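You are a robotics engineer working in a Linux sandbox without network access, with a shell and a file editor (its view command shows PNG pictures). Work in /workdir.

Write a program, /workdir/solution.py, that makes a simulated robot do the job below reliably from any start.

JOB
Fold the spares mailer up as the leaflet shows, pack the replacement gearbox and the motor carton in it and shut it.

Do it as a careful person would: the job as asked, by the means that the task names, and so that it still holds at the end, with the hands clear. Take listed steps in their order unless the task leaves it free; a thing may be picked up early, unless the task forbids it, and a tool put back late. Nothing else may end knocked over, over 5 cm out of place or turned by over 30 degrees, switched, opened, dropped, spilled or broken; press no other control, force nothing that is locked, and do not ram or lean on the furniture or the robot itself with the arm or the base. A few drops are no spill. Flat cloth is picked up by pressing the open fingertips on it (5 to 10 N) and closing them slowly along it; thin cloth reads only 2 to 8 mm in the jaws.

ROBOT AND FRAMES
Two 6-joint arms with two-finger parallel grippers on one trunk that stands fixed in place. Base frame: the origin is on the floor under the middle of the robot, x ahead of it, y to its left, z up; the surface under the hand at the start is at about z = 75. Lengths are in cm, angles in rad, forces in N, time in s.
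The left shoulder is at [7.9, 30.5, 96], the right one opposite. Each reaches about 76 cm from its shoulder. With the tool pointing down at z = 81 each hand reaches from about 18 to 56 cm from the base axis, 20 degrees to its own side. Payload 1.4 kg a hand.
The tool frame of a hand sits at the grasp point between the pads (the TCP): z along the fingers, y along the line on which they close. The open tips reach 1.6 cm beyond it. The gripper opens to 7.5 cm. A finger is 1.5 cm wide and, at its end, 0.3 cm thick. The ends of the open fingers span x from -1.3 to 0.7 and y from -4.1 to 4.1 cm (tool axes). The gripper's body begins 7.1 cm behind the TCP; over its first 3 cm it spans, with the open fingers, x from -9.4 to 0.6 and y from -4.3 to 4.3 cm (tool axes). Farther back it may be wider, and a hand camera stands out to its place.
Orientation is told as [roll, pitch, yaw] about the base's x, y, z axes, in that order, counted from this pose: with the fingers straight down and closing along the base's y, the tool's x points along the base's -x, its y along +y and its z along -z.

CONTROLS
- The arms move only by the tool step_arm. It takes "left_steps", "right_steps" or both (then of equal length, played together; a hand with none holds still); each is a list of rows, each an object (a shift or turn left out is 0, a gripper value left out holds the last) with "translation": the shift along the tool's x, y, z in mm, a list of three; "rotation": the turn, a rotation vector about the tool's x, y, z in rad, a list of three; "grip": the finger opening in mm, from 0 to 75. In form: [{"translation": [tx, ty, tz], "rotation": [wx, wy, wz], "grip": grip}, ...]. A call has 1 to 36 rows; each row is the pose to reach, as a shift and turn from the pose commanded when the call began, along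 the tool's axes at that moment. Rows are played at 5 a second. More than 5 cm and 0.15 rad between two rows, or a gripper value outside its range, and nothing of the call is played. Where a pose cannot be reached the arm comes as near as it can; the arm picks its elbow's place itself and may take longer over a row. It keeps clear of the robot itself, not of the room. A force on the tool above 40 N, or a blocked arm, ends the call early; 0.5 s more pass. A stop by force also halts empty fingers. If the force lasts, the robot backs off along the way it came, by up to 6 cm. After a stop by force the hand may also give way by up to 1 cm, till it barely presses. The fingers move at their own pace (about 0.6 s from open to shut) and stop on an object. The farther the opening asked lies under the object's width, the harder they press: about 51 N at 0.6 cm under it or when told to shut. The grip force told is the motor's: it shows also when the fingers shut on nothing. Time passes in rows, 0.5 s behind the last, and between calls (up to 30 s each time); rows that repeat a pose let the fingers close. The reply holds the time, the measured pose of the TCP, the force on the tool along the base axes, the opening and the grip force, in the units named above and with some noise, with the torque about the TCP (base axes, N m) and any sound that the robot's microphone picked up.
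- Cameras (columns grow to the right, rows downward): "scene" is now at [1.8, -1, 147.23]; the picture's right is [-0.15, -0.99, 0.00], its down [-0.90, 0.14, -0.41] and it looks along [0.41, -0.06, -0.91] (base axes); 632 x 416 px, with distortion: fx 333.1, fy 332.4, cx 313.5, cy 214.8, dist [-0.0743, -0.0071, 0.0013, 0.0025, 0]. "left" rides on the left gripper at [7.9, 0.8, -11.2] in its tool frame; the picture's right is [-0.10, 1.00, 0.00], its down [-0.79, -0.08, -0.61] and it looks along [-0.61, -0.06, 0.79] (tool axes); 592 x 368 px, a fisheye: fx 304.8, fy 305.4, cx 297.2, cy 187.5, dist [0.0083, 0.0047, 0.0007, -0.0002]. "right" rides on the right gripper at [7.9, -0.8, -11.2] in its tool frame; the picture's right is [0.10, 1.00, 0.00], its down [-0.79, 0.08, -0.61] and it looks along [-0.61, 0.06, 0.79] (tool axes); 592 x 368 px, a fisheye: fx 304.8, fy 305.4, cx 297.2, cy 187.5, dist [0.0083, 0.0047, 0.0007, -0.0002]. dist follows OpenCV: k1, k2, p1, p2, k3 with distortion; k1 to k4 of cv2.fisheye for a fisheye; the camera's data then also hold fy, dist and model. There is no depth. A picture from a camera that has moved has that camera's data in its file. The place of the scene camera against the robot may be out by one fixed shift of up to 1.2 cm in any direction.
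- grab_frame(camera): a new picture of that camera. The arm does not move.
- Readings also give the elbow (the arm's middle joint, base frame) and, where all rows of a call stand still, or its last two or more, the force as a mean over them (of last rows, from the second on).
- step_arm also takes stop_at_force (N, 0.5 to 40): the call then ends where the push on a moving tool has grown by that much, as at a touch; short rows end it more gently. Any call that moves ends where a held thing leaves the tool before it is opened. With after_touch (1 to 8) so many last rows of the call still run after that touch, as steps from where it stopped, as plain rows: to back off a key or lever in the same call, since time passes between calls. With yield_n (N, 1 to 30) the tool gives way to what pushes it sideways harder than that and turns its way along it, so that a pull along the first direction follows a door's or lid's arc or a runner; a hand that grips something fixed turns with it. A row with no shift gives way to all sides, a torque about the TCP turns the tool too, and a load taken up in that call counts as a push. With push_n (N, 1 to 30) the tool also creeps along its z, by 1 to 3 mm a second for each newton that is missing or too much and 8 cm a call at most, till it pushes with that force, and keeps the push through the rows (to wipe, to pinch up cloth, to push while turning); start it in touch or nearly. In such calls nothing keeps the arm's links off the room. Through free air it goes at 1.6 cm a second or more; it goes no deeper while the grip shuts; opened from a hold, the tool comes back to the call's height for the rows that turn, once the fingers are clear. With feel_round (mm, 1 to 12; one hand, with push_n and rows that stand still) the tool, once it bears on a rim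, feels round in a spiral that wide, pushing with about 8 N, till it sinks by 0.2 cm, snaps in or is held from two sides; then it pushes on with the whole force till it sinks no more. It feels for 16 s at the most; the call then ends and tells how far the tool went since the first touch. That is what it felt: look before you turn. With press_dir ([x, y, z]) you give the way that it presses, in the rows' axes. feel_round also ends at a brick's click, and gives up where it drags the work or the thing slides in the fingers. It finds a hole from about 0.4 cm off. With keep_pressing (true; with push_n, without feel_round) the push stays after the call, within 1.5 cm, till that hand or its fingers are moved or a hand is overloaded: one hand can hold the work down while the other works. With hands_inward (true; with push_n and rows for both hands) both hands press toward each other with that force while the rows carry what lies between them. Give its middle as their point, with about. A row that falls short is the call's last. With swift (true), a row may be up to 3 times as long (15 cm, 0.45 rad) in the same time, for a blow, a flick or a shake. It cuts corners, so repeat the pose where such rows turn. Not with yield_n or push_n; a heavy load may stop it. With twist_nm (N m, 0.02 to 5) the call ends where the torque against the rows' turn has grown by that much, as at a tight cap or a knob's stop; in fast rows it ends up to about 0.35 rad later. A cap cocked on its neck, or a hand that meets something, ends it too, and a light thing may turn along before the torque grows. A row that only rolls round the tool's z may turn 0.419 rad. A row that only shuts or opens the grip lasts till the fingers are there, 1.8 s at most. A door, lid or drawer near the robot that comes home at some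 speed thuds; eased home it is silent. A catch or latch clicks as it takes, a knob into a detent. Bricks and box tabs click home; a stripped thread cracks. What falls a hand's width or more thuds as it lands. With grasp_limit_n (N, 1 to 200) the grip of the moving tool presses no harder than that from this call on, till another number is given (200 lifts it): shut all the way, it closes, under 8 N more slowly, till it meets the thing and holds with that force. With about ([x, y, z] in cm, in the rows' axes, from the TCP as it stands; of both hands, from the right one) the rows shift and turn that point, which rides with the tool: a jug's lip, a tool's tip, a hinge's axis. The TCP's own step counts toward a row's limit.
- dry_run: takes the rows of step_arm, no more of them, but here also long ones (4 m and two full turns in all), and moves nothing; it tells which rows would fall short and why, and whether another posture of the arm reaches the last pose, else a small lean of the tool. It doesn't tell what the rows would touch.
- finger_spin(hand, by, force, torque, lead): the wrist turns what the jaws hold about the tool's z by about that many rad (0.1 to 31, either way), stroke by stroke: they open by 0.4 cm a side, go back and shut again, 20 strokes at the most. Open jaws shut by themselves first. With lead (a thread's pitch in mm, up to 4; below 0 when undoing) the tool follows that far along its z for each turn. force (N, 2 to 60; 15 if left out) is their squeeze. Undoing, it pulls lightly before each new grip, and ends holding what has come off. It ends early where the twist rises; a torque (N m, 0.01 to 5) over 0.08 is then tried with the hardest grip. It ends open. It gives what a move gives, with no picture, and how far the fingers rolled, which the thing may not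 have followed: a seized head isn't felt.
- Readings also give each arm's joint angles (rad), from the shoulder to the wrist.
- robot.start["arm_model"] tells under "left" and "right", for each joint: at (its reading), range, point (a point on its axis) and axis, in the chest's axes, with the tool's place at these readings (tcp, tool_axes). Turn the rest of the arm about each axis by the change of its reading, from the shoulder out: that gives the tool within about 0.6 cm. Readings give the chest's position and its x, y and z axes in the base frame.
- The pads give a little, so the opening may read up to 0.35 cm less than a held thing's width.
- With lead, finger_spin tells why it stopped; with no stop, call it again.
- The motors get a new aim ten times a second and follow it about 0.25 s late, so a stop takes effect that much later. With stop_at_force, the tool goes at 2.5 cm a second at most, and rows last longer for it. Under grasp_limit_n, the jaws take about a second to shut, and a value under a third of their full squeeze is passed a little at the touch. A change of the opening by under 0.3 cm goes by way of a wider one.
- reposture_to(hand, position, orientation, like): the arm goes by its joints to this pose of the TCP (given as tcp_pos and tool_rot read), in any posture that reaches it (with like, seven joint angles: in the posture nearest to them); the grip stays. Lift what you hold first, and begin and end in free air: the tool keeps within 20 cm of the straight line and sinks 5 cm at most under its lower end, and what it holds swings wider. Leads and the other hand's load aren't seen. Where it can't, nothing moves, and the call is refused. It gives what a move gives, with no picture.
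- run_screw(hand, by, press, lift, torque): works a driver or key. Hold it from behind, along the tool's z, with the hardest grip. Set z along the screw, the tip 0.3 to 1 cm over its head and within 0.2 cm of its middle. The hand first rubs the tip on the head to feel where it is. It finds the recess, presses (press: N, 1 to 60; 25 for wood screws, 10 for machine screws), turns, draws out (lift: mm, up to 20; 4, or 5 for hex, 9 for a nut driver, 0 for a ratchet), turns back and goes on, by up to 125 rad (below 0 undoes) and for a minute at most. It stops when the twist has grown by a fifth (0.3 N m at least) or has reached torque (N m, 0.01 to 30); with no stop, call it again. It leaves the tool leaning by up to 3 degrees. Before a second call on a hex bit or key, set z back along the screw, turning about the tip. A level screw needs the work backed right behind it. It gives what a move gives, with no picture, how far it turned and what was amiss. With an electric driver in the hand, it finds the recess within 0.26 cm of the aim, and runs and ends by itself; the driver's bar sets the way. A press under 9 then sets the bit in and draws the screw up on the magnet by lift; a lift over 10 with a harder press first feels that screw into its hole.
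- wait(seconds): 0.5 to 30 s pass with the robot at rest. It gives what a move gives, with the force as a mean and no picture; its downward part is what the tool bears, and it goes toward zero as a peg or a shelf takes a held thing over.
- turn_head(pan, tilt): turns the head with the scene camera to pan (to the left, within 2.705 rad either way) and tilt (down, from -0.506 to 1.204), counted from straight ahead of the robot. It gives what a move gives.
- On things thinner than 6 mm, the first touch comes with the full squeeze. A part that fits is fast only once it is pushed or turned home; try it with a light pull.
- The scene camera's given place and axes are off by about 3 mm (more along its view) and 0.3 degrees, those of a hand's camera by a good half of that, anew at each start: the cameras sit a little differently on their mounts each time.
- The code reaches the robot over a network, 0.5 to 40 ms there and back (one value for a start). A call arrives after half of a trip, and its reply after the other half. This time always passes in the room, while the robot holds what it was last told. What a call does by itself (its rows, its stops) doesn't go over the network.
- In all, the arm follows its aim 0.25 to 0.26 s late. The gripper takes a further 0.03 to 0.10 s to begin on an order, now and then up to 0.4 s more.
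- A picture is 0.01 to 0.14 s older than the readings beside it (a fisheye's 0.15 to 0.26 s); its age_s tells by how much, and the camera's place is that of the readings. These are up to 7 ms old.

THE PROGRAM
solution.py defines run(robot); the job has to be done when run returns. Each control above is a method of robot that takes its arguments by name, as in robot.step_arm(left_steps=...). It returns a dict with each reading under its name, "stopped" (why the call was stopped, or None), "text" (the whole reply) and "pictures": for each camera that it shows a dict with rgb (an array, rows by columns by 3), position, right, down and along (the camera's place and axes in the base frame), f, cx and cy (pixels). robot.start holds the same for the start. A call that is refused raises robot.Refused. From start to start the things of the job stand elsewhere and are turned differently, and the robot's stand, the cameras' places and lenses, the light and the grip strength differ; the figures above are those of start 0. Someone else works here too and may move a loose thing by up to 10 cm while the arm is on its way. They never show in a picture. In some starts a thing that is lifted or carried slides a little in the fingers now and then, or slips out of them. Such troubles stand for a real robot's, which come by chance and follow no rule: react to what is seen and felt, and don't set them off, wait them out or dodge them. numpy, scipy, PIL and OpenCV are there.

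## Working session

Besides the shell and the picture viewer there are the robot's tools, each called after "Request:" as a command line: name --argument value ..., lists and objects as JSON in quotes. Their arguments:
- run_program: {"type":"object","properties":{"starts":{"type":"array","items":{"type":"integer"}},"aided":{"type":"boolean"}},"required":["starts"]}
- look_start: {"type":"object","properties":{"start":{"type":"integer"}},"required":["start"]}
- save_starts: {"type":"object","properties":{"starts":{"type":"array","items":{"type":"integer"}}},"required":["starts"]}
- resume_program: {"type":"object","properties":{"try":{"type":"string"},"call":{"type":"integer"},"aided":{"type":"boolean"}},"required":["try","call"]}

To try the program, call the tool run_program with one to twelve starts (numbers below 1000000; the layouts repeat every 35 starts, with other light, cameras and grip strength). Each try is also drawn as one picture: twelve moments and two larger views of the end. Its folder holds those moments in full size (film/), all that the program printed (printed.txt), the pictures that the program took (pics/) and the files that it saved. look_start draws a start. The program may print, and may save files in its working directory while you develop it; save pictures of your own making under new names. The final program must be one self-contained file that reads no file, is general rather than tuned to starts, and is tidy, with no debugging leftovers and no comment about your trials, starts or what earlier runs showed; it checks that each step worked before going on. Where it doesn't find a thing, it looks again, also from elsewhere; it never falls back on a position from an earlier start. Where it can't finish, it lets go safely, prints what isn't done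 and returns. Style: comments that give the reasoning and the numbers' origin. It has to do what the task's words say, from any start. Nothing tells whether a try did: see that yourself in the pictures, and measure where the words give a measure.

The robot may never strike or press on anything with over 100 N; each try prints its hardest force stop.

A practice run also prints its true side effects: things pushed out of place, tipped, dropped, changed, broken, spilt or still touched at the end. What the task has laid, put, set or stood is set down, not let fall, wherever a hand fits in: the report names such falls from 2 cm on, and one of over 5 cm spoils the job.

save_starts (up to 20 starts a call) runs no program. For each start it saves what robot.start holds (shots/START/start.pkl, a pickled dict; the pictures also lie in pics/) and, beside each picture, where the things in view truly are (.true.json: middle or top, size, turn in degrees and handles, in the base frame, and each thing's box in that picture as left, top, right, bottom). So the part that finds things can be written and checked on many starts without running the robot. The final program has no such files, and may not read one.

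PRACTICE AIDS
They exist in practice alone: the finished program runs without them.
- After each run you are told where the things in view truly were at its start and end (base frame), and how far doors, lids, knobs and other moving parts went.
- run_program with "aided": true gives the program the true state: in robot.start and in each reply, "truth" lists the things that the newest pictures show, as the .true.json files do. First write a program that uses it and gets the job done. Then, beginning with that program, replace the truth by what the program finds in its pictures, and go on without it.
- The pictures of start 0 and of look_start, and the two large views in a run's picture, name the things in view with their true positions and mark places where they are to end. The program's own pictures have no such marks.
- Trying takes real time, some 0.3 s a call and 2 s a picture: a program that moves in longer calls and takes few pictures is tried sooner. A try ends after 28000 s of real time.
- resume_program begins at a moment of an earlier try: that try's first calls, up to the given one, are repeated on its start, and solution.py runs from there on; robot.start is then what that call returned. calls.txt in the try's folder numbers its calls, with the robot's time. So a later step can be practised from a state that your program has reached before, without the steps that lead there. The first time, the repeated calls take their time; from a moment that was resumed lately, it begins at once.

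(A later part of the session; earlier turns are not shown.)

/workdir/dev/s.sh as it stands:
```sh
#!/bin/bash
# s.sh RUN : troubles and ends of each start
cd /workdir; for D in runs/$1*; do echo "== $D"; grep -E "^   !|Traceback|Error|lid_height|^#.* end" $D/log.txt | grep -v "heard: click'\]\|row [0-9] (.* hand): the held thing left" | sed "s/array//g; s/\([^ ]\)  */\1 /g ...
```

```bash
cd /workdir && ls && ls runs | tail -15 && cat runs/066_start216/log.txt | head -50 && ls runs/066_start216/pics && dev/s.sh 066 200
```

```text
__pycache__
dev
keep
log.txt
pics
runs
shots
solution.py
src
start0
tmp
064_start210
064_start211
065_start201
066_start212
066_start213
066_start214
066_start215
066_start216
066_start217
066_start218
066_start219
066_start220
066_start221
066_start222
066_start223
#0 call 0 survey M[47.6, -5.0, 75.1] -65.0 t0
2 survey+1>park: L[36.1 11.1 27. ]F[ 0  0 -1]w0.00 R[36.1 11.  26.9]F[0 0 1]w0.00 | 
   @ replacement gearbox [59.5, 19.9, 76.0] -18.0 0 
   @ motor carton [41.7, -31.9, 76.0] -96.0 0 
   find_rack [ 54.8 -59.8]
7 calibrate+5: L[29.7 -4.  18. ]F[0 0 0]w7.47 R[13.5 16.6 17.9]F[0 0 0]w7.47 | 
9 calibrate+5: L[24.6 -5.9 12.8]F[0 0 1]w7.47 R[11.6 11.3 12.8]F[0 0 1]w7.47 | 
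11 calibrate+5: L[23.  -1.9 12. ]F[0 0 0]w7.47 R[ 7.6 12.6 12.1]F[ 0  0 -1]w7.47 | 
15 calibrate+7>park: L[44.8 -0.2 26.9]F[0 0 0]w0.00 R[20.1 30.5 26.9]F[0 0 1]w0.00 | 
   ! FAILED look+14 the mailer doesn't look as it should
15 look call 14 pic 8 cost 104 at [48.1 -4.7] 295 err [0.5 0.3] 0.4 
16 withdraw+3: L[44.9 -0.2 27. ]F[ 0  0 -1]w0.00 R[20.1 30.5 26.9]F[0 0 0]w0.00 | 
17 withdraw+13: L[44.9 -0.2 27. ]F[ 0  0 -1]w0.00 | 
18 withdraw+13: R[20.1 30.5 26.9]F[0 0 0]w0.00 | 
19 withdraw+14>park: L[44.9 -0.2 27. ]F[0 0 0]w0.00 R[20.1 30.6 26.9]F[0 0 1]w0.00 | 
   ! FAILED look+14 the mailer doesn't look as it should
19 look call 19 pic 9 cost 105 at [48.1 -4.7] 295 err [0.5 0.3] 0.4 
20 withdraw+3: L[44.8 -0.2 27. ]F[0 0 0]w0.00 R[20.1 30.6 26.9]F[0 0 0]w0.00 | 
21 withdraw+13: L[44.8 -0.2 27. ]F[0 0 0]w0.00 | 
22 withdraw+13: R[20.1 30.6 26.9]F[0 0 0]w0.00 | 
23 withdraw+14>park: L[44.8 -0.2 27. ]F[0 0 0]w0.00 R[20.1 30.6 26.9]F[0 0 1]w0.00 | 
   ! FAILED look+14 the mailer doesn't look as it should
23 look call 24 pic 10 cost 110 at [48.1 -4.7] 295 err [0.5 0.3] 0.4 
24 withdraw+3: L[44.8 -0.2 27. ]F[0 0 0]w0.00 R[20.1 30.6 26.9]F[0 0 0]w0.00 | 
25 withdraw+13: L[44.8 -0.2 27. ]F[0 0 0]w0.00 | 
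26 withdraw+13: R[20.1 30.6 26.9]F[0 0 0]w0.00 | 
27 withdraw+14>park: L[44.9 -0.2 27. ]F[0 0 0]w0.00 R[20.1 30.6 26.9]F[0 0 1]w0.00 | 
   ! FAILED look+14 the mailer doesn't look as it should
27 look call 29 pic 11 cost 106 at [48.1 -4.7] 295 err [0.5 0.3] 0.4 
28 withdraw+3: L[44.9 -0.2 27. ]F[0 0 0]w0.00 R[20.1 30.6 26.9]F[0 0 0]w0.00 | 
29 withdraw+13: L[44.9 -0.2 27. ]F[0 0 0]w0.00 | 
30 withdraw+13: R[20.1 30.6 26.9]F[0 0 0]w0.00 | 
31 withdraw+14>park: L[44.9 -0.2 27. ]F[0 0 0]w0.00 R[20.1 30.6 26.9]F[0 0 1]w0.00 | 
   ! FAILED look+14 the mailer doesn't look as it should
31 look call 34 pic 12 cost 105 at [48.1 -4.7] 295 err [0.5 0.3] 0.4 
32 withdraw+3: L[44.9 -0.2 27. ]F[0 0 0]w0.00 R[20.1 30.6 26.9]F[0 0 0]w0.00 | 
33 withdraw+13: L[44.9 -0.2 27. ]F[0 0 0]w0.00 | 
34 withdraw+13: R[20.1 30.6 26.9]F[0 0 0]w0.00 | 
36 withdraw+14>park: L[44.9 -0.2 27. ]F[0 0 0]w0.00 R[20.1 30.6 26.9]F[0 0 1]w0.00 | 
   ! FAILED insist+14 the mailer doesn't look as it should
#36 end M[47.6, -5.0, 75.1] -65.0 t0
000_left.json
000_left.png
000_right.json
000_right.png
000_scene.json
000_scene.png
003_scene.json
003_scene.png
005_left.json
005_left.png
006_right.json
006_right.png
009_left.json
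009_left.png
010_right.json
010_right.png
012_left.json
012_left.png
013_right.json
013_right.png
016_scene.json
016_scene.png
021_scene.json
021_scene.png
026_scene.json
026_scene.png
031_scene.json
031_scene.png
036_scene.json
036_scene.png
== runs/066_start212
   lid_height 5.7
#624 end M[40.6, -0.4, 75.1] 178.0 t0 F=91 B=89 LID=94 T=86 lfe=89 lbe=89 lw=96 lo=90 lt=80 li=100 rfe=89 rbe=89 rw=95 ro=90 rt=80 ri=100
== runs/066_start213
   lid_height 5.7
#645 end M[40.5, 0.2, 75.1] 177.0 t0 F=91 B=89 LID=94 T=86 lfe=89 lbe=89 lw=95 lo=90 lt=79 li=100 rfe=89 rbe=89 rw=93 ro=90 rt=80 ri=99
== runs/066_start214
   lid_height 5.9
#601 end M[40.4, 0.4, 75.1] -177.0 t0 F=89 B=91 LID=92 T=88 lfe=89 lbe=89 lw=95 lo=90 lt=82 li=97 rfe=89 rbe=89 rw=95 ro=90 rt=80 ri=99
== runs/066_start215
   lid_height 5.7
#644 end M[40.8, 0.7, 75.1] 179.0 t0 F=91 B=89 LID=94 T=86 lfe=89 lbe=89 lw=96 lo=90 lt=80 li=100 rfe=89 rbe=89 rw=93 ro=90 rt=80 ri=99
== runs/066_start216
   ! FAILED look+14 the mailer doesn't look as it should
   ! FAILED look+14 the mailer doesn't look as it should
   ! FAILED look+14 the mailer doesn't look as it should
   ! FAILED look+14 the mailer doesn't look as it should
   ! FAILED look+14 the mailer doesn't look as it should
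   ! FAILED insist+14 the mailer doesn't look as it should
#36 end M[47.6, -5.0, 75.1] -65.0 t0
== runs/066_start217
   lid_height 5.7
#616 end M[40.7, 0.8, 75.1] 179.0 t0 F=91 B=90 LID=93 T=86 lfe=89 lbe=89 lw=96 lo=90 lt=80 li=99 rfe=89 rbe=89 rw=94 ro=90 rt=79 ri=100
== runs/066_start218
   lid_height 5.6
#625 end M[40.3, -0.5, 75.1] -176.0 t0 F=89 B=91 LID=92 T=88 lfe=89 lbe=89 lw=98 lo=90 lt=81 li=98 rfe=89 rbe=89 rw=99 ro=90 rt=80 ri=99
== runs/066_start219
   lid_height 5.7
#614 end M[40.8, -0.5, 75.1] 179.0 t0 F=91 B=90 LID=93 T=86 lfe=89 lbe=89 lw=93 lo=90 lt=80 li=99 rfe=89 rbe=89 rw=94 ro=90 rt=79 ri=100
== runs/066_start220
   lid_height 5.8
#632 end M[40.9, -0.8, 75.1] -175.0 t0 F=89 B=91 LID=92 T=88 lfe=89 lbe=89 lw=94 lo=90 lt=81 li=98 rfe=89 rbe=89 rw=93 ro=90 rt=82 ri=97
== runs/066_start221
   lid_height 5.8
#594 end M[40.3, 0.6, 75.1] -179.0 t0 F=91 B=89 LID=94 T=86 lfe=89 lbe=89 lw=96 lo=90 lt=80 li=99 rfe=89 rbe=89 rw=96 ro=90 rt=80 ri=100
== runs/066_start222
   lid_height 5.6
#643 end M[40.9, -1.4, 75.1] -178.0 t0 F=89 B=91 LID=92 T=88 lfe=89 lbe=89 lw=98 lo=90 lt=81 li=98 rfe=89 rbe=89 rw=94 ro=90 rt=84 ri=95
== runs/066_start223
   lid_height 5.8
#650 end M[40.6, 1.0, 75.1] -176.0 t0 F=89 B=91 LID=92 T=88 lfe=89 lbe=89 lw=96 lo=90 lt=85 li=94 rfe=89 rbe=89 rw=100 ro=90 rt=81 ri=98
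```

```bash
cd /workdir && cat src/p2.py
```

```text
# ---------------------------------------------------------------------------------- the mailer

CARD = 0.25                         # the card's thickness, as the jaws read it
HALF_LENGTH, HALF_WIDTH, HEIGHT, LID = 8.83, 4.65, 5.88, 8.97       # from crease to crease, as in cut_blank


def mirrored(half):
    return half + [(-x, y) for x, y in reversed(half)]


def cut_blank():
    """Each panel's parent, a point of its crease, the way it points from there, and its outline.

    Measured on hand camera pictures of the flat blank: x runs along the base, y toward the lid.
    """
    ear = np.array([(8.49, 4.95), (12.2, 5.05), (12.65, 5.4), (12.65, 8.7), (10.3, 10.22), (8.49, 10.3)])
    panels = {
        "base": (None, (0, 0), (1, 0), mirrored([(8.83, -4.65), (8.83, 4.65)])),
        "front wall": ("base", (0, -4.65), (0, -1),
                       mirrored([(8.49, -4.65), (8.49, -10.5), (1.1, -10.5), (0.5, -9.5)])),
        "back wall": ("base", (0, 4.65), (0, 1), mirrored([(8.49, 4.65), (8.49, 10.53)])),
        "lid": ("back wall", (0, 10.53), (0, 1), mirrored([(7.7, 10.53), (7.7, 19.5)])),
        "tuck flap": ("lid", (0, 19.5), (0, 1),
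                      mirrored([(7.25, 19.5), (7.25, 22.65), (7.08, 23.5), (6.6, 24.2), (5.9, 24.68), (5.05, 24.85)]))}
    on_each_side = {
        "front ear": ("front wall", 8.49, ear * [1, -1]),
        "back ear": ("back wall", 8.49, ear),
        "wing": ("lid", 7.7, [(7.7, 10.85), (8.7, 10.9), (10.2, 11.7), (11.5, 12.9), (12.65, 14.6),
                              (12.65, 17.1), (7.7, 18.9)]),
        "outer wall": ("base", 8.83, [(8.83, -4.75), (14.72, -4.75), (14.72, 4.75), (8.83, 4.75)]),
        "wall top": ("outer wall", 14.72, [(14.72, -4.4), (15.41, -4.37), (15.41, 4.37), (14.72, 4.4)]),
        "inner wall": ("wall top", 15.41, [(15.41, -4.37), (21.05, -4.1), (21.05, -1), (21.35, -0.9),
                                           (21.35, 0.9), (21.05, 1), (21.05, 4.1), (15.41, 4.37)])}
    for side in HANDS:              # left and right as the robot sees them when the front wall faces it
        s = -SIGN[side]
        for name, (parent, crease, outline) in on_each_side.items():
            parent = parent if parent in panels else f"{side} {parent}"
            panels[f"{side} {name}"] = (parent, (s * crease, 0), (s, 0), np.array(outline) * [s, 1])
    return {name: (parent, *(np.insert(np.array(v, float), 2, 0, -1) for v in rest))
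            for name, (parent, *rest) in panels.items()}


PANELS = cut_blank()


def fold(place, angle):
    """Each panel's corners and normal, for a mailer at `place` (x, y, yaw) with its creases at `angle`."""
    frames, panels = {None: (about_z(place[2]), np.array([place[0], place[1], TABLE + CARD / 2]))}, {}
    for name, (parent, point, way, outline) in PANELS.items():
        axes, origin = frames[parent]
        bent = axes @ turn(np.radians(angle.get(name, 0)) * np.array([way[1], -way[0], 0]))
        frames[name] = bent, origin + (axes - bent) @ point
        panels[name] = outline @ bent.T + frames[name][1], bent[:, 2]
    return panels


def rim_of_blank():
    """Points 4 mm apart on the flat blank's rim, and the rim's outward normals there."""
    outlines = [outline for *_, outline in PANELS.values()]

    def on_card(point):
        return any(cv2.pointPolygonTest(np.float32(o[:, :2]), tuple(point[:2]), True) > -0.3 for o in outlines)

    rim = []
    for outline in outlines:
        for a, b in zip(outline, np.roll(outline, 1, 0)):
            count, normal = int(np.linalg.norm(b - a) / 0.4), np.cross(unit(b - a), UP)
            points = [a + (b - a) * (k + 0.5) / count for k in range(count)]
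            rim += [(point, n) for point in points for n in (normal, -normal) if not on_card(point + 0.8 * n)]
    return np.array(rim).transpose(1, 0, 2)


RIM, RIM_NORMALS = rim_of_blank()
PARTS = {"gearbox": (11.4, 2.6, 2.1), "motor carton": (5.2, 2.8, 2.0)}      # length, width, height


def footprint(name, place):
    corners = np.array([(1, 1, 0), (1, -1, 0), (-1, -1, 0), (-1, 1, 0)]) * PARTS[name] / 2
    return corners @ about_z(place[2]).T + [place[0], place[1], TABLE]


# ------------------------------------------------------------------------------------- seeing

PER_CM = 4                          # pixels of the map, about what the head camera resolves
CORNER = np.array([-66.0, 0.0])     # y and x of the map's first pixel: y runs along rows, x down columns
MAP_X, MAP_Y = np.mgrid[CORNER[1]:96:1 / PER_CM, CORNER[0]:70:1 / PER_CM]
PANS = (0, 0.45, -0.45)             # the head's turns that between them show the whole table
MISFIT = 60                         # cm2 of card where none should be, or the reverse: a panel's worth


def on_map(points):
    return (np.asarray(points)[..., 1::-1] - CORNER) * PER_CM


def paint(polygons, shape=MAP_X.shape, fine=1):
    """How much of each pixel the polygons (in pixels) cover, drawn `fine` times finer."""
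    canvas = np.zeros((shape[0] * fine, shape[1] * fine), np.uint8)
    for polygon in polygons:
        cv2.fillPoly(canvas, [np.int32(np.round(16 * ((polygon + 0.5) * fine - 0.5)))], 255, shift=4)
    return cv2.resize(canvas, shape[::-1], interpolation=cv2.INTER_AREA) / np.float32(255)


def blur(image, sigma):
    return cv2.GaussianBlur(np.float32(image), (0, 0), sigma)


def distance_from(mask):
    """Each map pixel's distance in cm from the nearest pixel of the mask."""
    return cv2.distanceTransform(np.uint8(~mask), cv2.DIST_L2, 5) / PER_CM


def likeness(image, region, shapes, masks, faint=0.01):
    """The correlation of each shape, over its mask, with the image round each pixel of the region.

    It is lessened where the image varies by little more than `faint`.
    """
    patches = np.lib.stride_tricks.sliding_window_view(np.pad(image, shapes.shape[1] // 2), shapes.shape[1:])
    patches, masks = patches[region].reshape(-1, shapes[0].size), np.float32(masks).reshape(len(shapes), -1)
    shapes = np.array([blur(shape, 1).ravel() for shape in shapes])
    shapes = unit(masks * (shapes - ((shapes * masks).sum(1) / masks.sum(1))[:, None]))
    spread = (patches ** 2 + faint ** 2) @ masks.T - (patches @ masks.T) ** 2 / masks.sum(1)
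    return patches @ shapes.T / np.sqrt(spread)


def hue_of(rgb):
    return np.log((rgb[..., 0] + 4) / (rgb[..., 2] + 4))


def two_hues(pixels):
    """The hues of the grey table and of the brown card, from pixels that show both."""
    lit = hue_of(pixels[pixels[..., 0] > 0.55 * np.percentile(pixels[..., 0], 90)])
    table, card = np.percentile(lit, [20, 95])
    for _ in range(5):
        split = (table + card) / 2
        table, card = np.median(lit[lit <= split]), np.median(lit[lit >= split])
    return table, max(card, table + 0.2)


class Camera:
    """A picture and the place it was taken from."""

    def __init__(self, picture):
        self.rgb, self.position = np.float32(picture["rgb"]), np.array(picture["position"], float)
        self.axes = turn(turn_of(np.column_stack([picture[axis] for axis in ("right", "down", "along")])))
        self.lens = picture

    def pixels(self, points, shift=np.zeros(6)):
        """Where points appear when the camera is moved and turned by `shift`."""
        x, y, z = np.moveaxis((points - self.position - shift[:3]) @ turn(shift[3:]) @ self.axes, -1, 0)
        k = self.lens["dist"]
        if self.lens["model"] == "fisheye":
            radius = np.hypot(x, y) + 1e-9
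            angle = np.arctan2(radius, z)
            gain = angle * np.polyval([*k[::-1], 1], np.minimum(angle, 1.5) ** 2) / radius
            u, v = x * gain, y * gain
        else:
            x, y = x / np.maximum(z, 1e-3), y / np.maximum(z, 1e-3)
            r2 = np.minimum(x * x + y * y, 2.0)
            gain = np.polyval([k[4], k[1], k[0], 1], r2)
            u = x * gain + 2 * k[2] * x * y + k[3] * (r2 + 2 * x * x)
            v = y * gain + 2 * k[3] * x * y + k[2] * (r2 + 2 * y * y)
        return np.stack([u * self.lens["f"] + self.lens["cx"], v * self.lens["fy"] + self.lens["cy"]], -1)

    def colours(self, x, y, height, place=(0, 0, 0)):
        """The picture's colours at a grid of points, told from a place (x, y, yaw) on the table."""
        points = np.stack(np.broadcast_arrays(x, y, height), -1) @ about_z(place[2]).T + [*place[:2], TABLE]
        return cv2.remap(self.rgb, np.float32(self.pixels(points)), None, cv2.INTER_LINEAR)

    def overhead(self, height=0.0):
        """The picture as a map of the plane at `height` over the table."""
        return self.colours(MAP_X, MAP_Y, height)

    def cast(self, points, height=0.0):
        """Where points show on that map."""
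        rays = points - self.position
        return on_map(self.position + rays * (TABLE + height - self.position[2]) / np.minimum(rays[..., 2:], -5))


class Calibration:
    """How each hand's true pose differs from its readings, learnt from its camera's views of the blank.

    The difference is taken as a sum of small causes, each scaled to its usual size: zero errors
    of the joints, the mounts of the gripper and of the shoulder, and sag under the links' weight.
    """
    CAUSES = 21

    def __init__(self):
        self.mean = {hand: np.zeros(self.CAUSES) for hand in HANDS}
        self.spread = {hand: np.eye(self.CAUSES) for hand in HANDS}

    @staticmethod
    def effects(hand, q, point=None):
        """How each cause shifts (cm) and turns (rad) a point of the hand, the fingertips if none is given."""
        tip, axes, places, spins = forward(hand, q)
        point = tip if point is None else point

        def turning(about, through):
            return np.radians(np.vstack([np.cross(about, point - through).T, about.T]))

        # The links' weights (N) and middles, and from them the torque (N m) on each joint.
        weights = np.array([14.4, 9.6, 4.6, 3.9, 6.9])
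        middles = np.vstack([(places[1:5] + places[2:6]) / 2, tip + axes @ [-4.4, 0, -10.3]])
        load = [weights[j - 1:] @ np.cross(UP, middles[j - 1:] - places[j]) @ spins[j] / 100 for j in range(1, 5)]
        joints, still = turning(spins, places), np.zeros((3, 3))
        return np.hstack([1.5 * joints, 0.15 * np.vstack([axes, still]), 0.3 * turning(axes.T, tip),
                          np.vstack([np.eye(3), still]), turning(np.eye(3)[:2], places[0]),
                          joints[:, 1:5] * (np.array(load) - [7, 5, 0.5, 0]) * [0.1, 0.1, 0.5, 0.5]])

    def __call__(self, hand, q):
        return self.effects(hand, q) @ self.mean[hand]

    def correct(self, hand, q, camera):
        shift = self.effects(hand, q, camera.position) @ self.mean[hand]
        camera.position, camera.axes = camera.position + shift[:3], turn(shift[3:]) @ camera.axes

    def learn(self, hand, q, camera, place, scatter):
        """Take in one view of the flat blank at `place`; tells whether its rim was found."""
        effects, spread = self.effects(hand, q, camera.position), self.spread[hand]
        self.correct(hand, q, camera)
        # What the causes leave unexplained in a single view: about 1 mm and 0.2 degrees.
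        doubt = effects @ spread @ effects.T + (scatter * np.diag([0.08] * 3 + [0.0035] * 3)) ** 2
        shift, noise, found = self.fit_rim(camera, place, 4 * doubt)
        surprise = shift @ np.linalg.solve(doubt + noise, shift)
        if found < 70 or surprise > 60:             # under 28 cm of rim, or ten times the surprise to expect
            return False
        gain = spread @ effects.T @ np.linalg.inv(doubt + noise)
        self.mean[hand] = self.mean[hand] + gain @ shift
        self.spread[hand] = spread - gain @ effects @ spread
        return True

    @staticmethod
    def fit_rim(camera, place, doubt):
        """The camera's shift that lays the rim on the card's edges, its covariance, and how many points fit."""
        rgb = blur(camera.rgb, 0.8)
        light = rgb.sum(-1) / np.percentile(rgb.sum(-1), 90)
        hues = two_hues(rgb)
        brown = (hue_of(rgb) - hues[0]) / (hues[1] - hues[0])
        card = np.float32(brown * light / np.median(light[brown > min(0.6, np.percentile(brown, 99))]))
        square = np.ones((9, 9), np.uint8)
        fingers = cv2.dilate(cv2.erode(np.uint8(light < 0.42), square), square, iterations=2)
        points = RIM @ about_z(place[2]).T + [place[0], place[1], TABLE + CARD]
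        outward = RIM_NORMALS @ about_z(place[2]).T
        shift, prior = np.zeros(6), np.linalg.inv(doubt)
        for reach in (60, 45, 30, 20, 12, 8, 5, 4, 4):      # pixels; 6 degrees are 32 of them
            seen = camera.pixels(points, shift)
            normal = unit(camera.pixels(points + 0.05 * np.cross(UP, outward), shift) - seen) @ [[0, 1], [-1, 0]]
            steps = np.arange(-reach - 1.5, reach + 1.6, 0.5)
            line = np.float32(seen[:, None] + steps[:, None] * normal[:, None])
            value = cv2.remap(card, line, None, cv2.INTER_LINEAR)
            hidden = cv2.remap(fingers, line, None, cv2.INTER_NEAREST, borderValue=1) > 0
            drop = np.where(hidden[:, :-6] | hidden[:, 6:], 0, value[:, :-6] - value[:, 6:]).clip(1e-3)
            steps = steps[3:-3]
            nearest = steps[(drop.clip(0, 0.8) * (1 - 0.4 * abs(steps) / reach)).argmax(1)]
            drop *= abs(steps - nearest[:, None]) <= 3
            edge = seen + normal * ((drop ** 4) @ steps / (drop ** 4).sum(1))[:, None]
            clear, scatter = drop.max(1) > 0.3, max(0.7, reach / 5)
            for _ in range(3):
                misses = np.array([((camera.pixels(points, shift + 1e-4 * step) - edge) * normal).sum(1)
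                                   for step in np.eye(7, 6, -1)])
                slopes = (misses[1:] - misses[0]) / 1e-4
                weight = clear / (scatter ** 2 + misses[0] ** 2) / 4        # neighbours err alike
                knowledge = slopes * weight @ slopes.T + prior
                shift = shift - np.linalg.solve(knowledge, slopes * weight @ misses[0] + prior @ shift)
        return shift, np.linalg.inv(knowledge), np.sum(clear & (abs(misses[0]) < 1))


class Eyes:
    """Follows the mailer with the head camera: its `place` and each crease's `angle` in degrees."""

    def __init__(self, arms):
        self.arms, self.place, self.angle = arms, None, dict.fromkeys(PANELS, 0.0)
        self.pan = self.contrast = None
        self.rise = 0.0                                 # how much higher the camera is than it says
        self.edge = 0.0                                 # the x of the table's front edge
        self.backdrop = np.zeros(MAP_X.shape, bool)     # other brown things, such as the leaflet's drawings

    def grab(self, camera):
        return Camera(self.arms.robot.grab_frame(camera=camera)["pictures"][camera])

    def from_hand(self, hand):
        camera = self.grab(hand)
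        self.arms.error.correct(hand, self.arms.joints(hand), camera)
        return camera

    def snap(self, pan=0):
        if pan != self.pan:
            self.arms.call("turn_head", pan=pan, tilt=1.06)         # this tilt centres the working place
            self.pan = pan
        self.camera = self.grab("scene")
        self.camera.position[2] += self.rise
        self.develop()

    def develop(self):
        """Sort the map's pixels into card, not card, and those that tell nothing."""
        self.rgb = blur(self.camera.overhead(), 0.6)
        middle = (abs(MAP_X - 42) < 18) & (abs(MAP_Y) < 35)
        self.light = self.rgb[..., 1] / np.percentile(self.rgb[middle, 1], 80)
        hue, (table, card) = hue_of(self.rgb), two_hues(self.rgb[middle])
        self.contrast = self.contrast or card - table       # learnt once, while the blank is flat and well lit
        brown = (hue - np.median(hue[middle & (self.light > 0.6) & (hue < table + self.contrast / 2)])) / self.contrast
        self.card = np.clip(1.6 * brown - 0.3, 0, 1)
        self.hidden = self.robot_mask() | (MAP_X < PLATE[0] + 2)
        covered = self.hidden | (distance_from((self.light < 0.3) & (brown < 0.4)) < 0.6)
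        _, patch, sizes, _ = cv2.connectedComponentsWithStats(np.uint8(~covered & (self.card < 0.5)))
        covered |= sizes[patch, cv2.CC_STAT_AREA] < 25 * PER_CM ** 2         # such as the carton in the box
        self.telling = np.where(self.card > 0.5, ~self.backdrop & (MAP_X > PLATE[0]), ~covered)

    def robot_mask(self):
        """The map's pixels that the arms may hide, from hulls a little wider than their parts."""
        cube = np.array(list(np.ndindex(2, 2, 2))) * 2 - 1
        ball = np.vstack([unit(cube), np.eye(3), -np.eye(3)])
        parts = []
        for hand in HANDS:
            tip, _, places, spins = forward(hand, self.arms.joints(hand))
            pose = self.arms.pose(hand)
            jaw = pose.grip / 2

            def on_tool(*points):
                return [pose.tip + pose.axes @ (np.array([x, s * y, z]) - TIP) for x, y, z in points for s in (1, -1)]

            joints = places + pose.tip - tip
            parts += [(joints[1:3], 8), (joints[2:4], 7), (joints[3:5], 5.5),
                      ([joints[4] + WRIST_MOTOR * SIGN[hand] * spins[4]], 6),
                      (on_tool(WRIST_IN_TOOL, (-4.4, 0, -10)), 5),
                      (on_tool((0.7, jaw, 1.3), (-0.4, jaw, 1.3), (0.7, jaw + 2.3, -6), (-7.5, jaw + 2.3, -5.2)), 1),
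                      (on_tool((0.6, 4.9, -7), (-9.4, 4.9, -7), (0.6, 4.9, -10), (-9.4, 4.9, -10)), 1.2),
                      (on_tool((0, 0.5, -9.5), (8.3, 0.8, -12)), 2), (on_tool((8.3, 0.8, -12)), 3.2)]
        return paint([cv2.convexHull(np.float32(self.camera.cast(np.vstack([p + radius * ball for p in points]))))
                      for points, radius in parts]) > 0

    def outline(self, place, angle):
        """Both faces of every panel as polygons on the map."""
        return [self.camera.cast(corners + face * normal) for corners, normal in fold(place, angle).values()
                for face in (-CARD / 2, CARD / 2)]

    def fit(self, place, angle, leeway):
        """Lay the mailer's outline on the card pixels; gives the cost, the place and the angles.

        The creases in `leeway` may differ from `angle` by about so many degrees.
        """
        names = list(leeway)
        reach = np.vstack(self.outline(place, angle) + self.outline(place, self.angle))
        low = np.int32(np.clip(reach.min(0) - 6 * PER_CM, 0, np.array(MAP_X.shape[::-1]) - 2))
        high = np.int32(np.maximum(reach.max(0) + 6 * PER_CM, low + 2))
        window = np.s_[low[1]:high[1], low[0]:high[0]]
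        card, telling = self.card[window], self.telling[window]

        def miss(values, sigma):
            polygons = self.outline(values[:3], {**angle, **dict(zip(names, values[3:]))})
            return blur((paint([p - low for p in polygons], card.shape, 3) - card) * telling, sigma).ravel()

        values = expected = np.array([*place, *(angle[name] for name in names)], float)
        prior = (PER_CM / np.array([6, 6, 0.5, *leeway.values()])) ** 2
        nudges = np.array([0.12, 0.12, 0.01] + [1.5] * len(names))
        for sigma in (5, 5, 5, 5, 2.5, 2.5, 2.5, 1, 1, 1):
            now = miss(values, sigma)
            nudges = -nudges                                # one-sided slopes err less when they alternate
            slopes = np.array([miss(values + step, sigma) - now for step in np.diag(nudges)]) / nudges[:, None]
            step = np.linalg.solve(slopes @ slopes.T + np.diag(prior), slopes @ now + prior * (values - expected))
            values = values - np.clip(step, -15 * abs(nudges), 15 * abs(nudges))
        cost = np.sum(miss(values, 1) ** 2) + prior @ (values - expected) ** 2
        return cost / PER_CM ** 2, values[:3], {**angle, **dict(zip(names, values[3:]))}

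    def search(self, near, angle):
        """The likeliest places of the mailer on the whole table, one for each sixth of a turn."""
        evidence = np.float32((2 * self.card - 1) * self.telling)
        evidence[(MAP_X > 78) | (abs(MAP_Y) > 52)] = -0.5           # beyond the table's free part
        evidence, found = np.pad(evidence, 60), []
        for yaw in np.radians(np.arange(0, 360, 6)):
            polygons = self.outline([*near[:2], yaw], angle)
            low, high = np.vstack(polygons).min(0), np.vstack(polygons).max(0)
            shape = paint([p - low + 8 for p in polygons], tuple(np.int32(high - low)[::-1] + 16))
            shape = 2 * shape - (blur(shape, 3) > 0.02)             # with a margin that should be bare
            _, score, _, at = cv2.minMaxLoc(cv2.matchTemplate(evidence, shape, cv2.TM_CCORR))
            found.append((score, *(near[:2] + (at - low - 52)[::-1] / PER_CM), yaw))
        return [np.array(best[1:]) for best in sorted((max(found[k:k + 10]) for k in range(0, 60, 10)), reverse=True)]

    def find_blank(self):
        """Find the flat blank, and from its size on the map the head camera's true height."""
        for pan in PANS:
            self.snap(pan)
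            fits = [self.fit(place, self.angle, {}) for place in self.search([40, 0], self.angle)[:2]]
            cost, self.place, _ = min(fits, key=lambda fit: fit[0])
            if cost < 2 * MISFIT:
                break
        else:
            raise Failed("the flat mailer is not to be seen")
        told, rises, costs = self.camera.position[2] - self.rise, (-2, -1, 0, 1, 2), []
        for rise in rises:
            self.camera.position[2] = told + rise
            self.develop()
            costs.append(self.fit(self.place, self.angle, {})[0])
        curve = np.polyfit(rises, costs, 2)
        self.rise = np.clip(-curve[1] / (2 * max(curve[0], 1e-3)), -1.8, 1.8)
        self.camera.position[2] = told + self.rise
        self.develop()
        self.place = self.fit(self.place, self.angle, {})[1]
        blank = distance_from(paint(self.outline(self.place, self.angle)) > 0)
        self.backdrop = distance_from((self.card > 0.5) & (blank > 1.5)) < 0.6
        beside = (blank > 2) & (abs(MAP_Y) < 36)
        off_table = (self.bare() & beside).sum(1) < 0.25 * beside.sum(1)
        # The table only looks bare from 1.5 cm inside its edge.
        self.edge = MAP_X[off_table & (MAP_X[:, 0] < self.place[0]), 0].max(initial=0) - 1.5

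    def bare(self):
        """The map's pixels that look like the table: evenly light, and not brown."""
        return (abs(self.light - blur(self.light, 4)) < 0.07) & (self.light > 0.5) & (self.card < 0.5)

    def find_rack(self):
        """The near corner of the rack's blue post, which stands 3 cm beside the table, or None."""
        red, green, blue = np.moveaxis(self.rgb, -1, 0)
        post = distance_from((blue < 1.7 * red + 8) | (blue < 1.3 * green) | (MAP_Y > -30)) > 0.7
        return (MAP_X[post].min() + 3.5, MAP_Y[post].max() - 2.5) if post.sum() > 5 * PER_CM ** 2 else None

    def look(self, hoped=None):
        """Follow the mailer; `hoped` holds the angles that the creases just worked on should have."""
        self.snap()
        hoped = hoped or {}
        leeway = {name: 15 if name in hoped else 5 for name in PANELS if name in hoped or abs(self.angle[name]) > 0}
        guesses = [{name: angle + share * (hoped.get(name, angle) - angle) for name, angle in self.angle.items()}
                   for share in ((1, 0.5, 0) if hoped else (0,))]
        fits = [self.fit(self.place, angle, leeway) for angle in guesses]
        if min(fit[0] for fit in fits) > MISFIT / 2:        # it may have been moved
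            fits += [self.fit(place, angle, leeway) for angle in guesses[::2]
                     for place in self.search(self.place, angle)[:2]]
        # A crease that the hands hide fits at any angle, so the other guesses must be better by some cm2.
        cost, place, angle = min(fits, key=lambda fit: fit[0] + 3 * (fit is not fits[0]))
        if cost > MISFIT:
            raise Failed("the mailer doesn't look as it should")
        self.place, self.angle = np.array([*place[:2], self.place[2] + wrap(place[2] - self.place[2])]), angle

    def find_part(self, name, camera=None, near=None, radius=12):
        """Where a part lies (x, y, yaw), or None: in the head's last picture, or `near` a place in a hand's."""
        length, width, height = PARTS[name]
        dark = name == "gearbox"
        rgb = (camera or self.camera).overhead(height / 2 if dark else height)
        if camera is None:
            region, slant = (MAP_X < 72) & (abs(MAP_Y) < 62) & ~self.hidden, np.array([0.5, 0])
        else:
            region = np.hypot(MAP_X - near[0], MAP_Y - near[1]) < radius
            slant = (near[:2] - camera.position[:2]) / (camera.position[2] - TABLE)
        red, green, blue = np.moveaxis(np.float32(rgb / (np.percentile(rgb[region], 85, axis=0) + 1)), -1, 0)
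        region &= (MAP_X > self.edge) & (MAP_Y > self.arms.rack[1] + 3)
        half = int(length / 2 + 2.35) * PER_CM
        yaws = np.radians(np.arange(0, 180 if dark else 360, 3))[:, None, None]
        x, y = np.mgrid[-half:half + 1, -half:half + 1] / PER_CM
        along, across = x * np.cos(yaws) + y * np.sin(yaws), y * np.cos(yaws) - x * np.sin(yaws)
        if dark:                        # black all over, so seen aslant its sides add to its outline
            length = length + height * abs(slant[0] * np.cos(yaws) + slant[1] * np.sin(yaws))
            width = width + height * abs(slant[1] * np.cos(yaws) - slant[0] * np.sin(yaws))
        outside = np.maximum(abs(along) - length / 2, abs(across) - width / 2)
        if dark:
            matt = cv2.morphologyEx(red, cv2.MORPH_OPEN, np.ones((5, 5)))           # without the glints on its ribs
            wide = cv2.morphologyEx(matt, cv2.MORPH_CLOSE, np.ones((19, 19)))       # only the wider dark things
            shade = np.clip(1 + matt - wide - 2 * blur(red - matt, 1.2), 0.45, 1)
            region &= (blur(shade, 2) < 0.65) & (blur(red - blue, 3) < 0.05)        # dark, and not brown
            scores = likeness(shade, region, outside > 0, outside < 1.4, 0.15)
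        else:                           # white, with a blue band across one end and blue letters along its middle
            tint = np.clip((blue - np.maximum(red, green)) / (blue + 0.3), 0, 0.25)
            band, letters = along < 0.75 - length / 2, (abs(along - 0.3) < 1.9) & (abs(across) < 0.3)
            region &= (distance_from(blur(tint, 1) > 0.12) < 2.8) & (blur(green, 3) > 0.4)
            # The top may be as light as the table; then only the letters tell on which side of the band it lies.
            scores = (0.4 * likeness(red, region, (outside < 0) * (1 - 3 * band - letters), outside < 1.4)
                      + 0.4 * likeness(tint, region, (outside < 0) * (2 * band + letters), outside < 1.4)
                      + 0.2 * likeness(tint, region, letters, (outside < 0.5) & (along > -1.2)))
        if scores.max(initial=0) < 0.58:    # a part scores 0.7 or more, shadows and the leaflet's print about 0.5
            return None
        pixel, yaw = np.unravel_index(scores.argmax(), scores.shape)
        return np.array([MAP_X[region][pixel], MAP_Y[region][pixel], yaws.flat[yaw]])

    def find_in_box(self, name, raised=0.0):
        """How far to the left and to the front of the open box's middle a part is, or None.

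        A part that hangs `raised` in the fingers is looked for along the front wall, clear of the hand.
        """
        length, _, height = PARTS[name]
        x, y = np.mgrid[-11:11.01:1 / PER_CM, -5:-1 if raised else 4.6:1 / PER_CM]
        table = np.percentile(self.rgb[(abs(MAP_X - 42) < 18) & (abs(MAP_Y) < 35)], 80, axis=0)
        rgb = blur(self.camera.colours(x, y, CARD + height + raised, self.place), 0.8)
        red, _, blue = np.moveaxis(rgb / table, -1, 0)
        if name != "gearbox":           # nothing else in the box is both bright and not brown
            white = (blue > np.maximum(0.8 * red, 0.33)) & (abs(x) < 7.7) & (y > -3)
            return -np.array([x[white].mean(), y[white].mean()]) if white.sum() > 5 * PER_CM ** 2 else None
        # The fingers may hide the gearbox's middle, so look for its ends: steps out of brown, a length apart.
        brown = cv2.blur(np.log(np.clip(red - blue, 0.04, 0.15)), (2 * PER_CM + 1, 1))
        step, span = brown[4:] - brown[:-4], round(length * PER_CM)
        both = (-step[:-span]).clip(0) * step[span:].clip(0)
        best = np.nonzero(both >= 0.8 * both.max())
        return -np.array([x[2:][best].mean() + span / PER_CM / 2, y[best].mean()]) if both.max() > 0.1 else None

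    def lid_height(self, hand):
        """How high the card stands at the front wall, for a hand that looks across the box from behind."""
        camera = self.from_hand(hand)
        x, z = np.mgrid[-2:2:0.2, 3:12:0.1]
        brown = np.median(hue_of(camera.colours(x, -HALF_WIDTH, z, self.place)), 0) > np.mean(two_hues(camera.rgb))
        return z[0, -1 if brown.all() else brown.argmin()]

    def free_table(self, parts):
        """The map's pixels where the table holds nothing but the blank and the parts at the given places."""
        ours = self.outline(self.place, self.angle) + [on_map(footprint(*part)) for part in parts.items()]
        free = (self.bare() | (distance_from(paint(ours) > 0) < 2.5)) & (MAP_X >= self.edge)
        # Narrow gaps are cut off: through them the table's colour runs on into the leaflet's.
        patches = cv2.connectedComponents(np.uint8(distance_from(~free) > 2))[1]
        column, row = np.int32(on_map(self.place))
        return distance_from(patches == patches[row, column]) < 2
```

```bash
cd /workdir && cat dev/off.py dev/mk3.sh dev/ed.py dev/s.sh
```

```text
"""offline: eyes on saved pictures"""
import sys,time,pickle
_g={}; exec(open('/workdir/dev/cam0.py').read(),_g); shot,flat_pose=_g['shot'],_g['flat_pose']
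for f in ('p1','p2','p3'): exec(open(f'/workdir/src/{f}.py').read())
np.set_printoptions(precision=2,suppress=True,linewidth=200)
def note(*a): pass
class Fake:
    def __init__(s,d): s.start=d
    def grab_frame(s,camera): return s.start
def eyes_of(d): return Eyes(Arms(Fake(d),Calibration()))
def show(E,crop=None):
    im=np.uint8(E.rgb[...,::-1].clip(0,255)).copy(); im[~E.telling]=im[~E.telling]*.6+[60,0,60]; im=cv2.resize(im,None,fx=2,fy=2)
    for p in E.outline(E.place,E.angle)[1::2]: cv2.polylines(im,[np.int32((p*2+.5)*16)],True,(0,255,0),1,cv2.LINE_AA,4)
    if crop: c=np.int32(on_map(E.place)*2); im=np.pad(im,((300,300),(300,300),(0,0)))[c[1]+300-crop+60:c[1]+300+crop+60,c[0]+300-crop:c[0]+300+crop]
    return im[::-1,::-1].copy()
def sheet(O,n,sc=1):
    O=O+[0*O[0]]*(-len(O)%n); cv2.imwrite('/workdir/tmp/m.png',cv2.resize(np.vstack([np.hstack(O[i:i+n]) for i in range(0,len(O),n)]),None,fx=sc,fy=sc,interpolation=cv2.INTER_AREA))
import glob,json
def pic(path):
    d=json.load(open(path[:-4]+'.json')); d['rgb']=cv2.imread(path)[...,::-1].copy(); return d
def recs(run):
    """yield (record, Eyes as before the look)"""
    con=None
    for e in pickle.load(open(run+'/rec.pkl','rb')):
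        d=dict(e['reply'],pictures={'scene':pic(sorted(f for f in glob.glob(run+'/pics/*_scene.png') if '/000_' not in f)[e.get('scenes',2)-1])}); E=eyes_of(d); E.arms.error.mean=e['mean']; E.pan=0; E.rise=e['rise']
        E.backdrop=np.unpackbits(e['backdrop'])[:MAP_X.size].reshape(MAP_X.shape)>0; E.place,E.angle=e['before']
        con=e.get('contrast',con)
        if con is None: E.snap(); con=E.contrast
        E.contrast=con; yield e,E

_M=np.array([[.10,1,0],[-.79,.08,-.61],[-.61,.06,.79]]).T; _M={'right':turn(turn_of(_M)),'left':turn(turn_of(_M*[[-1,1,1],[1,-1,-1],[1,1,1]]))}
def pics(run): return sorted((f for f in glob.glob(run+'/pics/*.png') if '/000_' not in f),key=lambda f:int(f.split('/')[-1].split('_')[0]))
def handcam(f,mean):
    h=f[:-4].split('_')[-1]; C=Calibration(); C.mean=mean; c=Camera(pic(f)); ax=c.axes@_M[h].T; tip=c.position+ax@(TIP-[7.9,.8*SIGN[h],-11.2]); C.correct(h,inverse(h,tip,ax)[0],c); return c
#!/bin/bash
cd /workdir; cat src/p1.py src/p2.py src/p3.py dev/spy.py "$@" > solution.py; python3 -m py_compile solution.py; date
def sub(f,a,b):
    f='/workdir/src/'+f+'.py'; s=open(f).read(); assert s.count(a)==1,(f,a,s.count(a)); open(f,'w').write(s.replace(a,b))
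def cut(f,a,z,b):
    """replace from the start of a up to (not including) z"""
    f='/workdir/src/'+f+'.py'; s=open(f).read(); assert s.count(a)==1,(f,a,s.count(a)); i=s.index(a); j=s.index(z,i+1); open(f,'w').write(s[:i]+b+s[j:])
#!/bin/bash
# s.sh RUN : troubles and ends of each start
cd /workdir; for D in runs/$1*; do echo "== $D"; grep -E "^   !|Traceback|Error|lid_height|^#.* end" $D/log.txt | grep -v "heard: click'\]\|row [0-9] (.* hand): the held thing left" | sed "s/array//g; s/\([^ ]\)  */\1 /g" | cut -c1-${2:-170}; done
```

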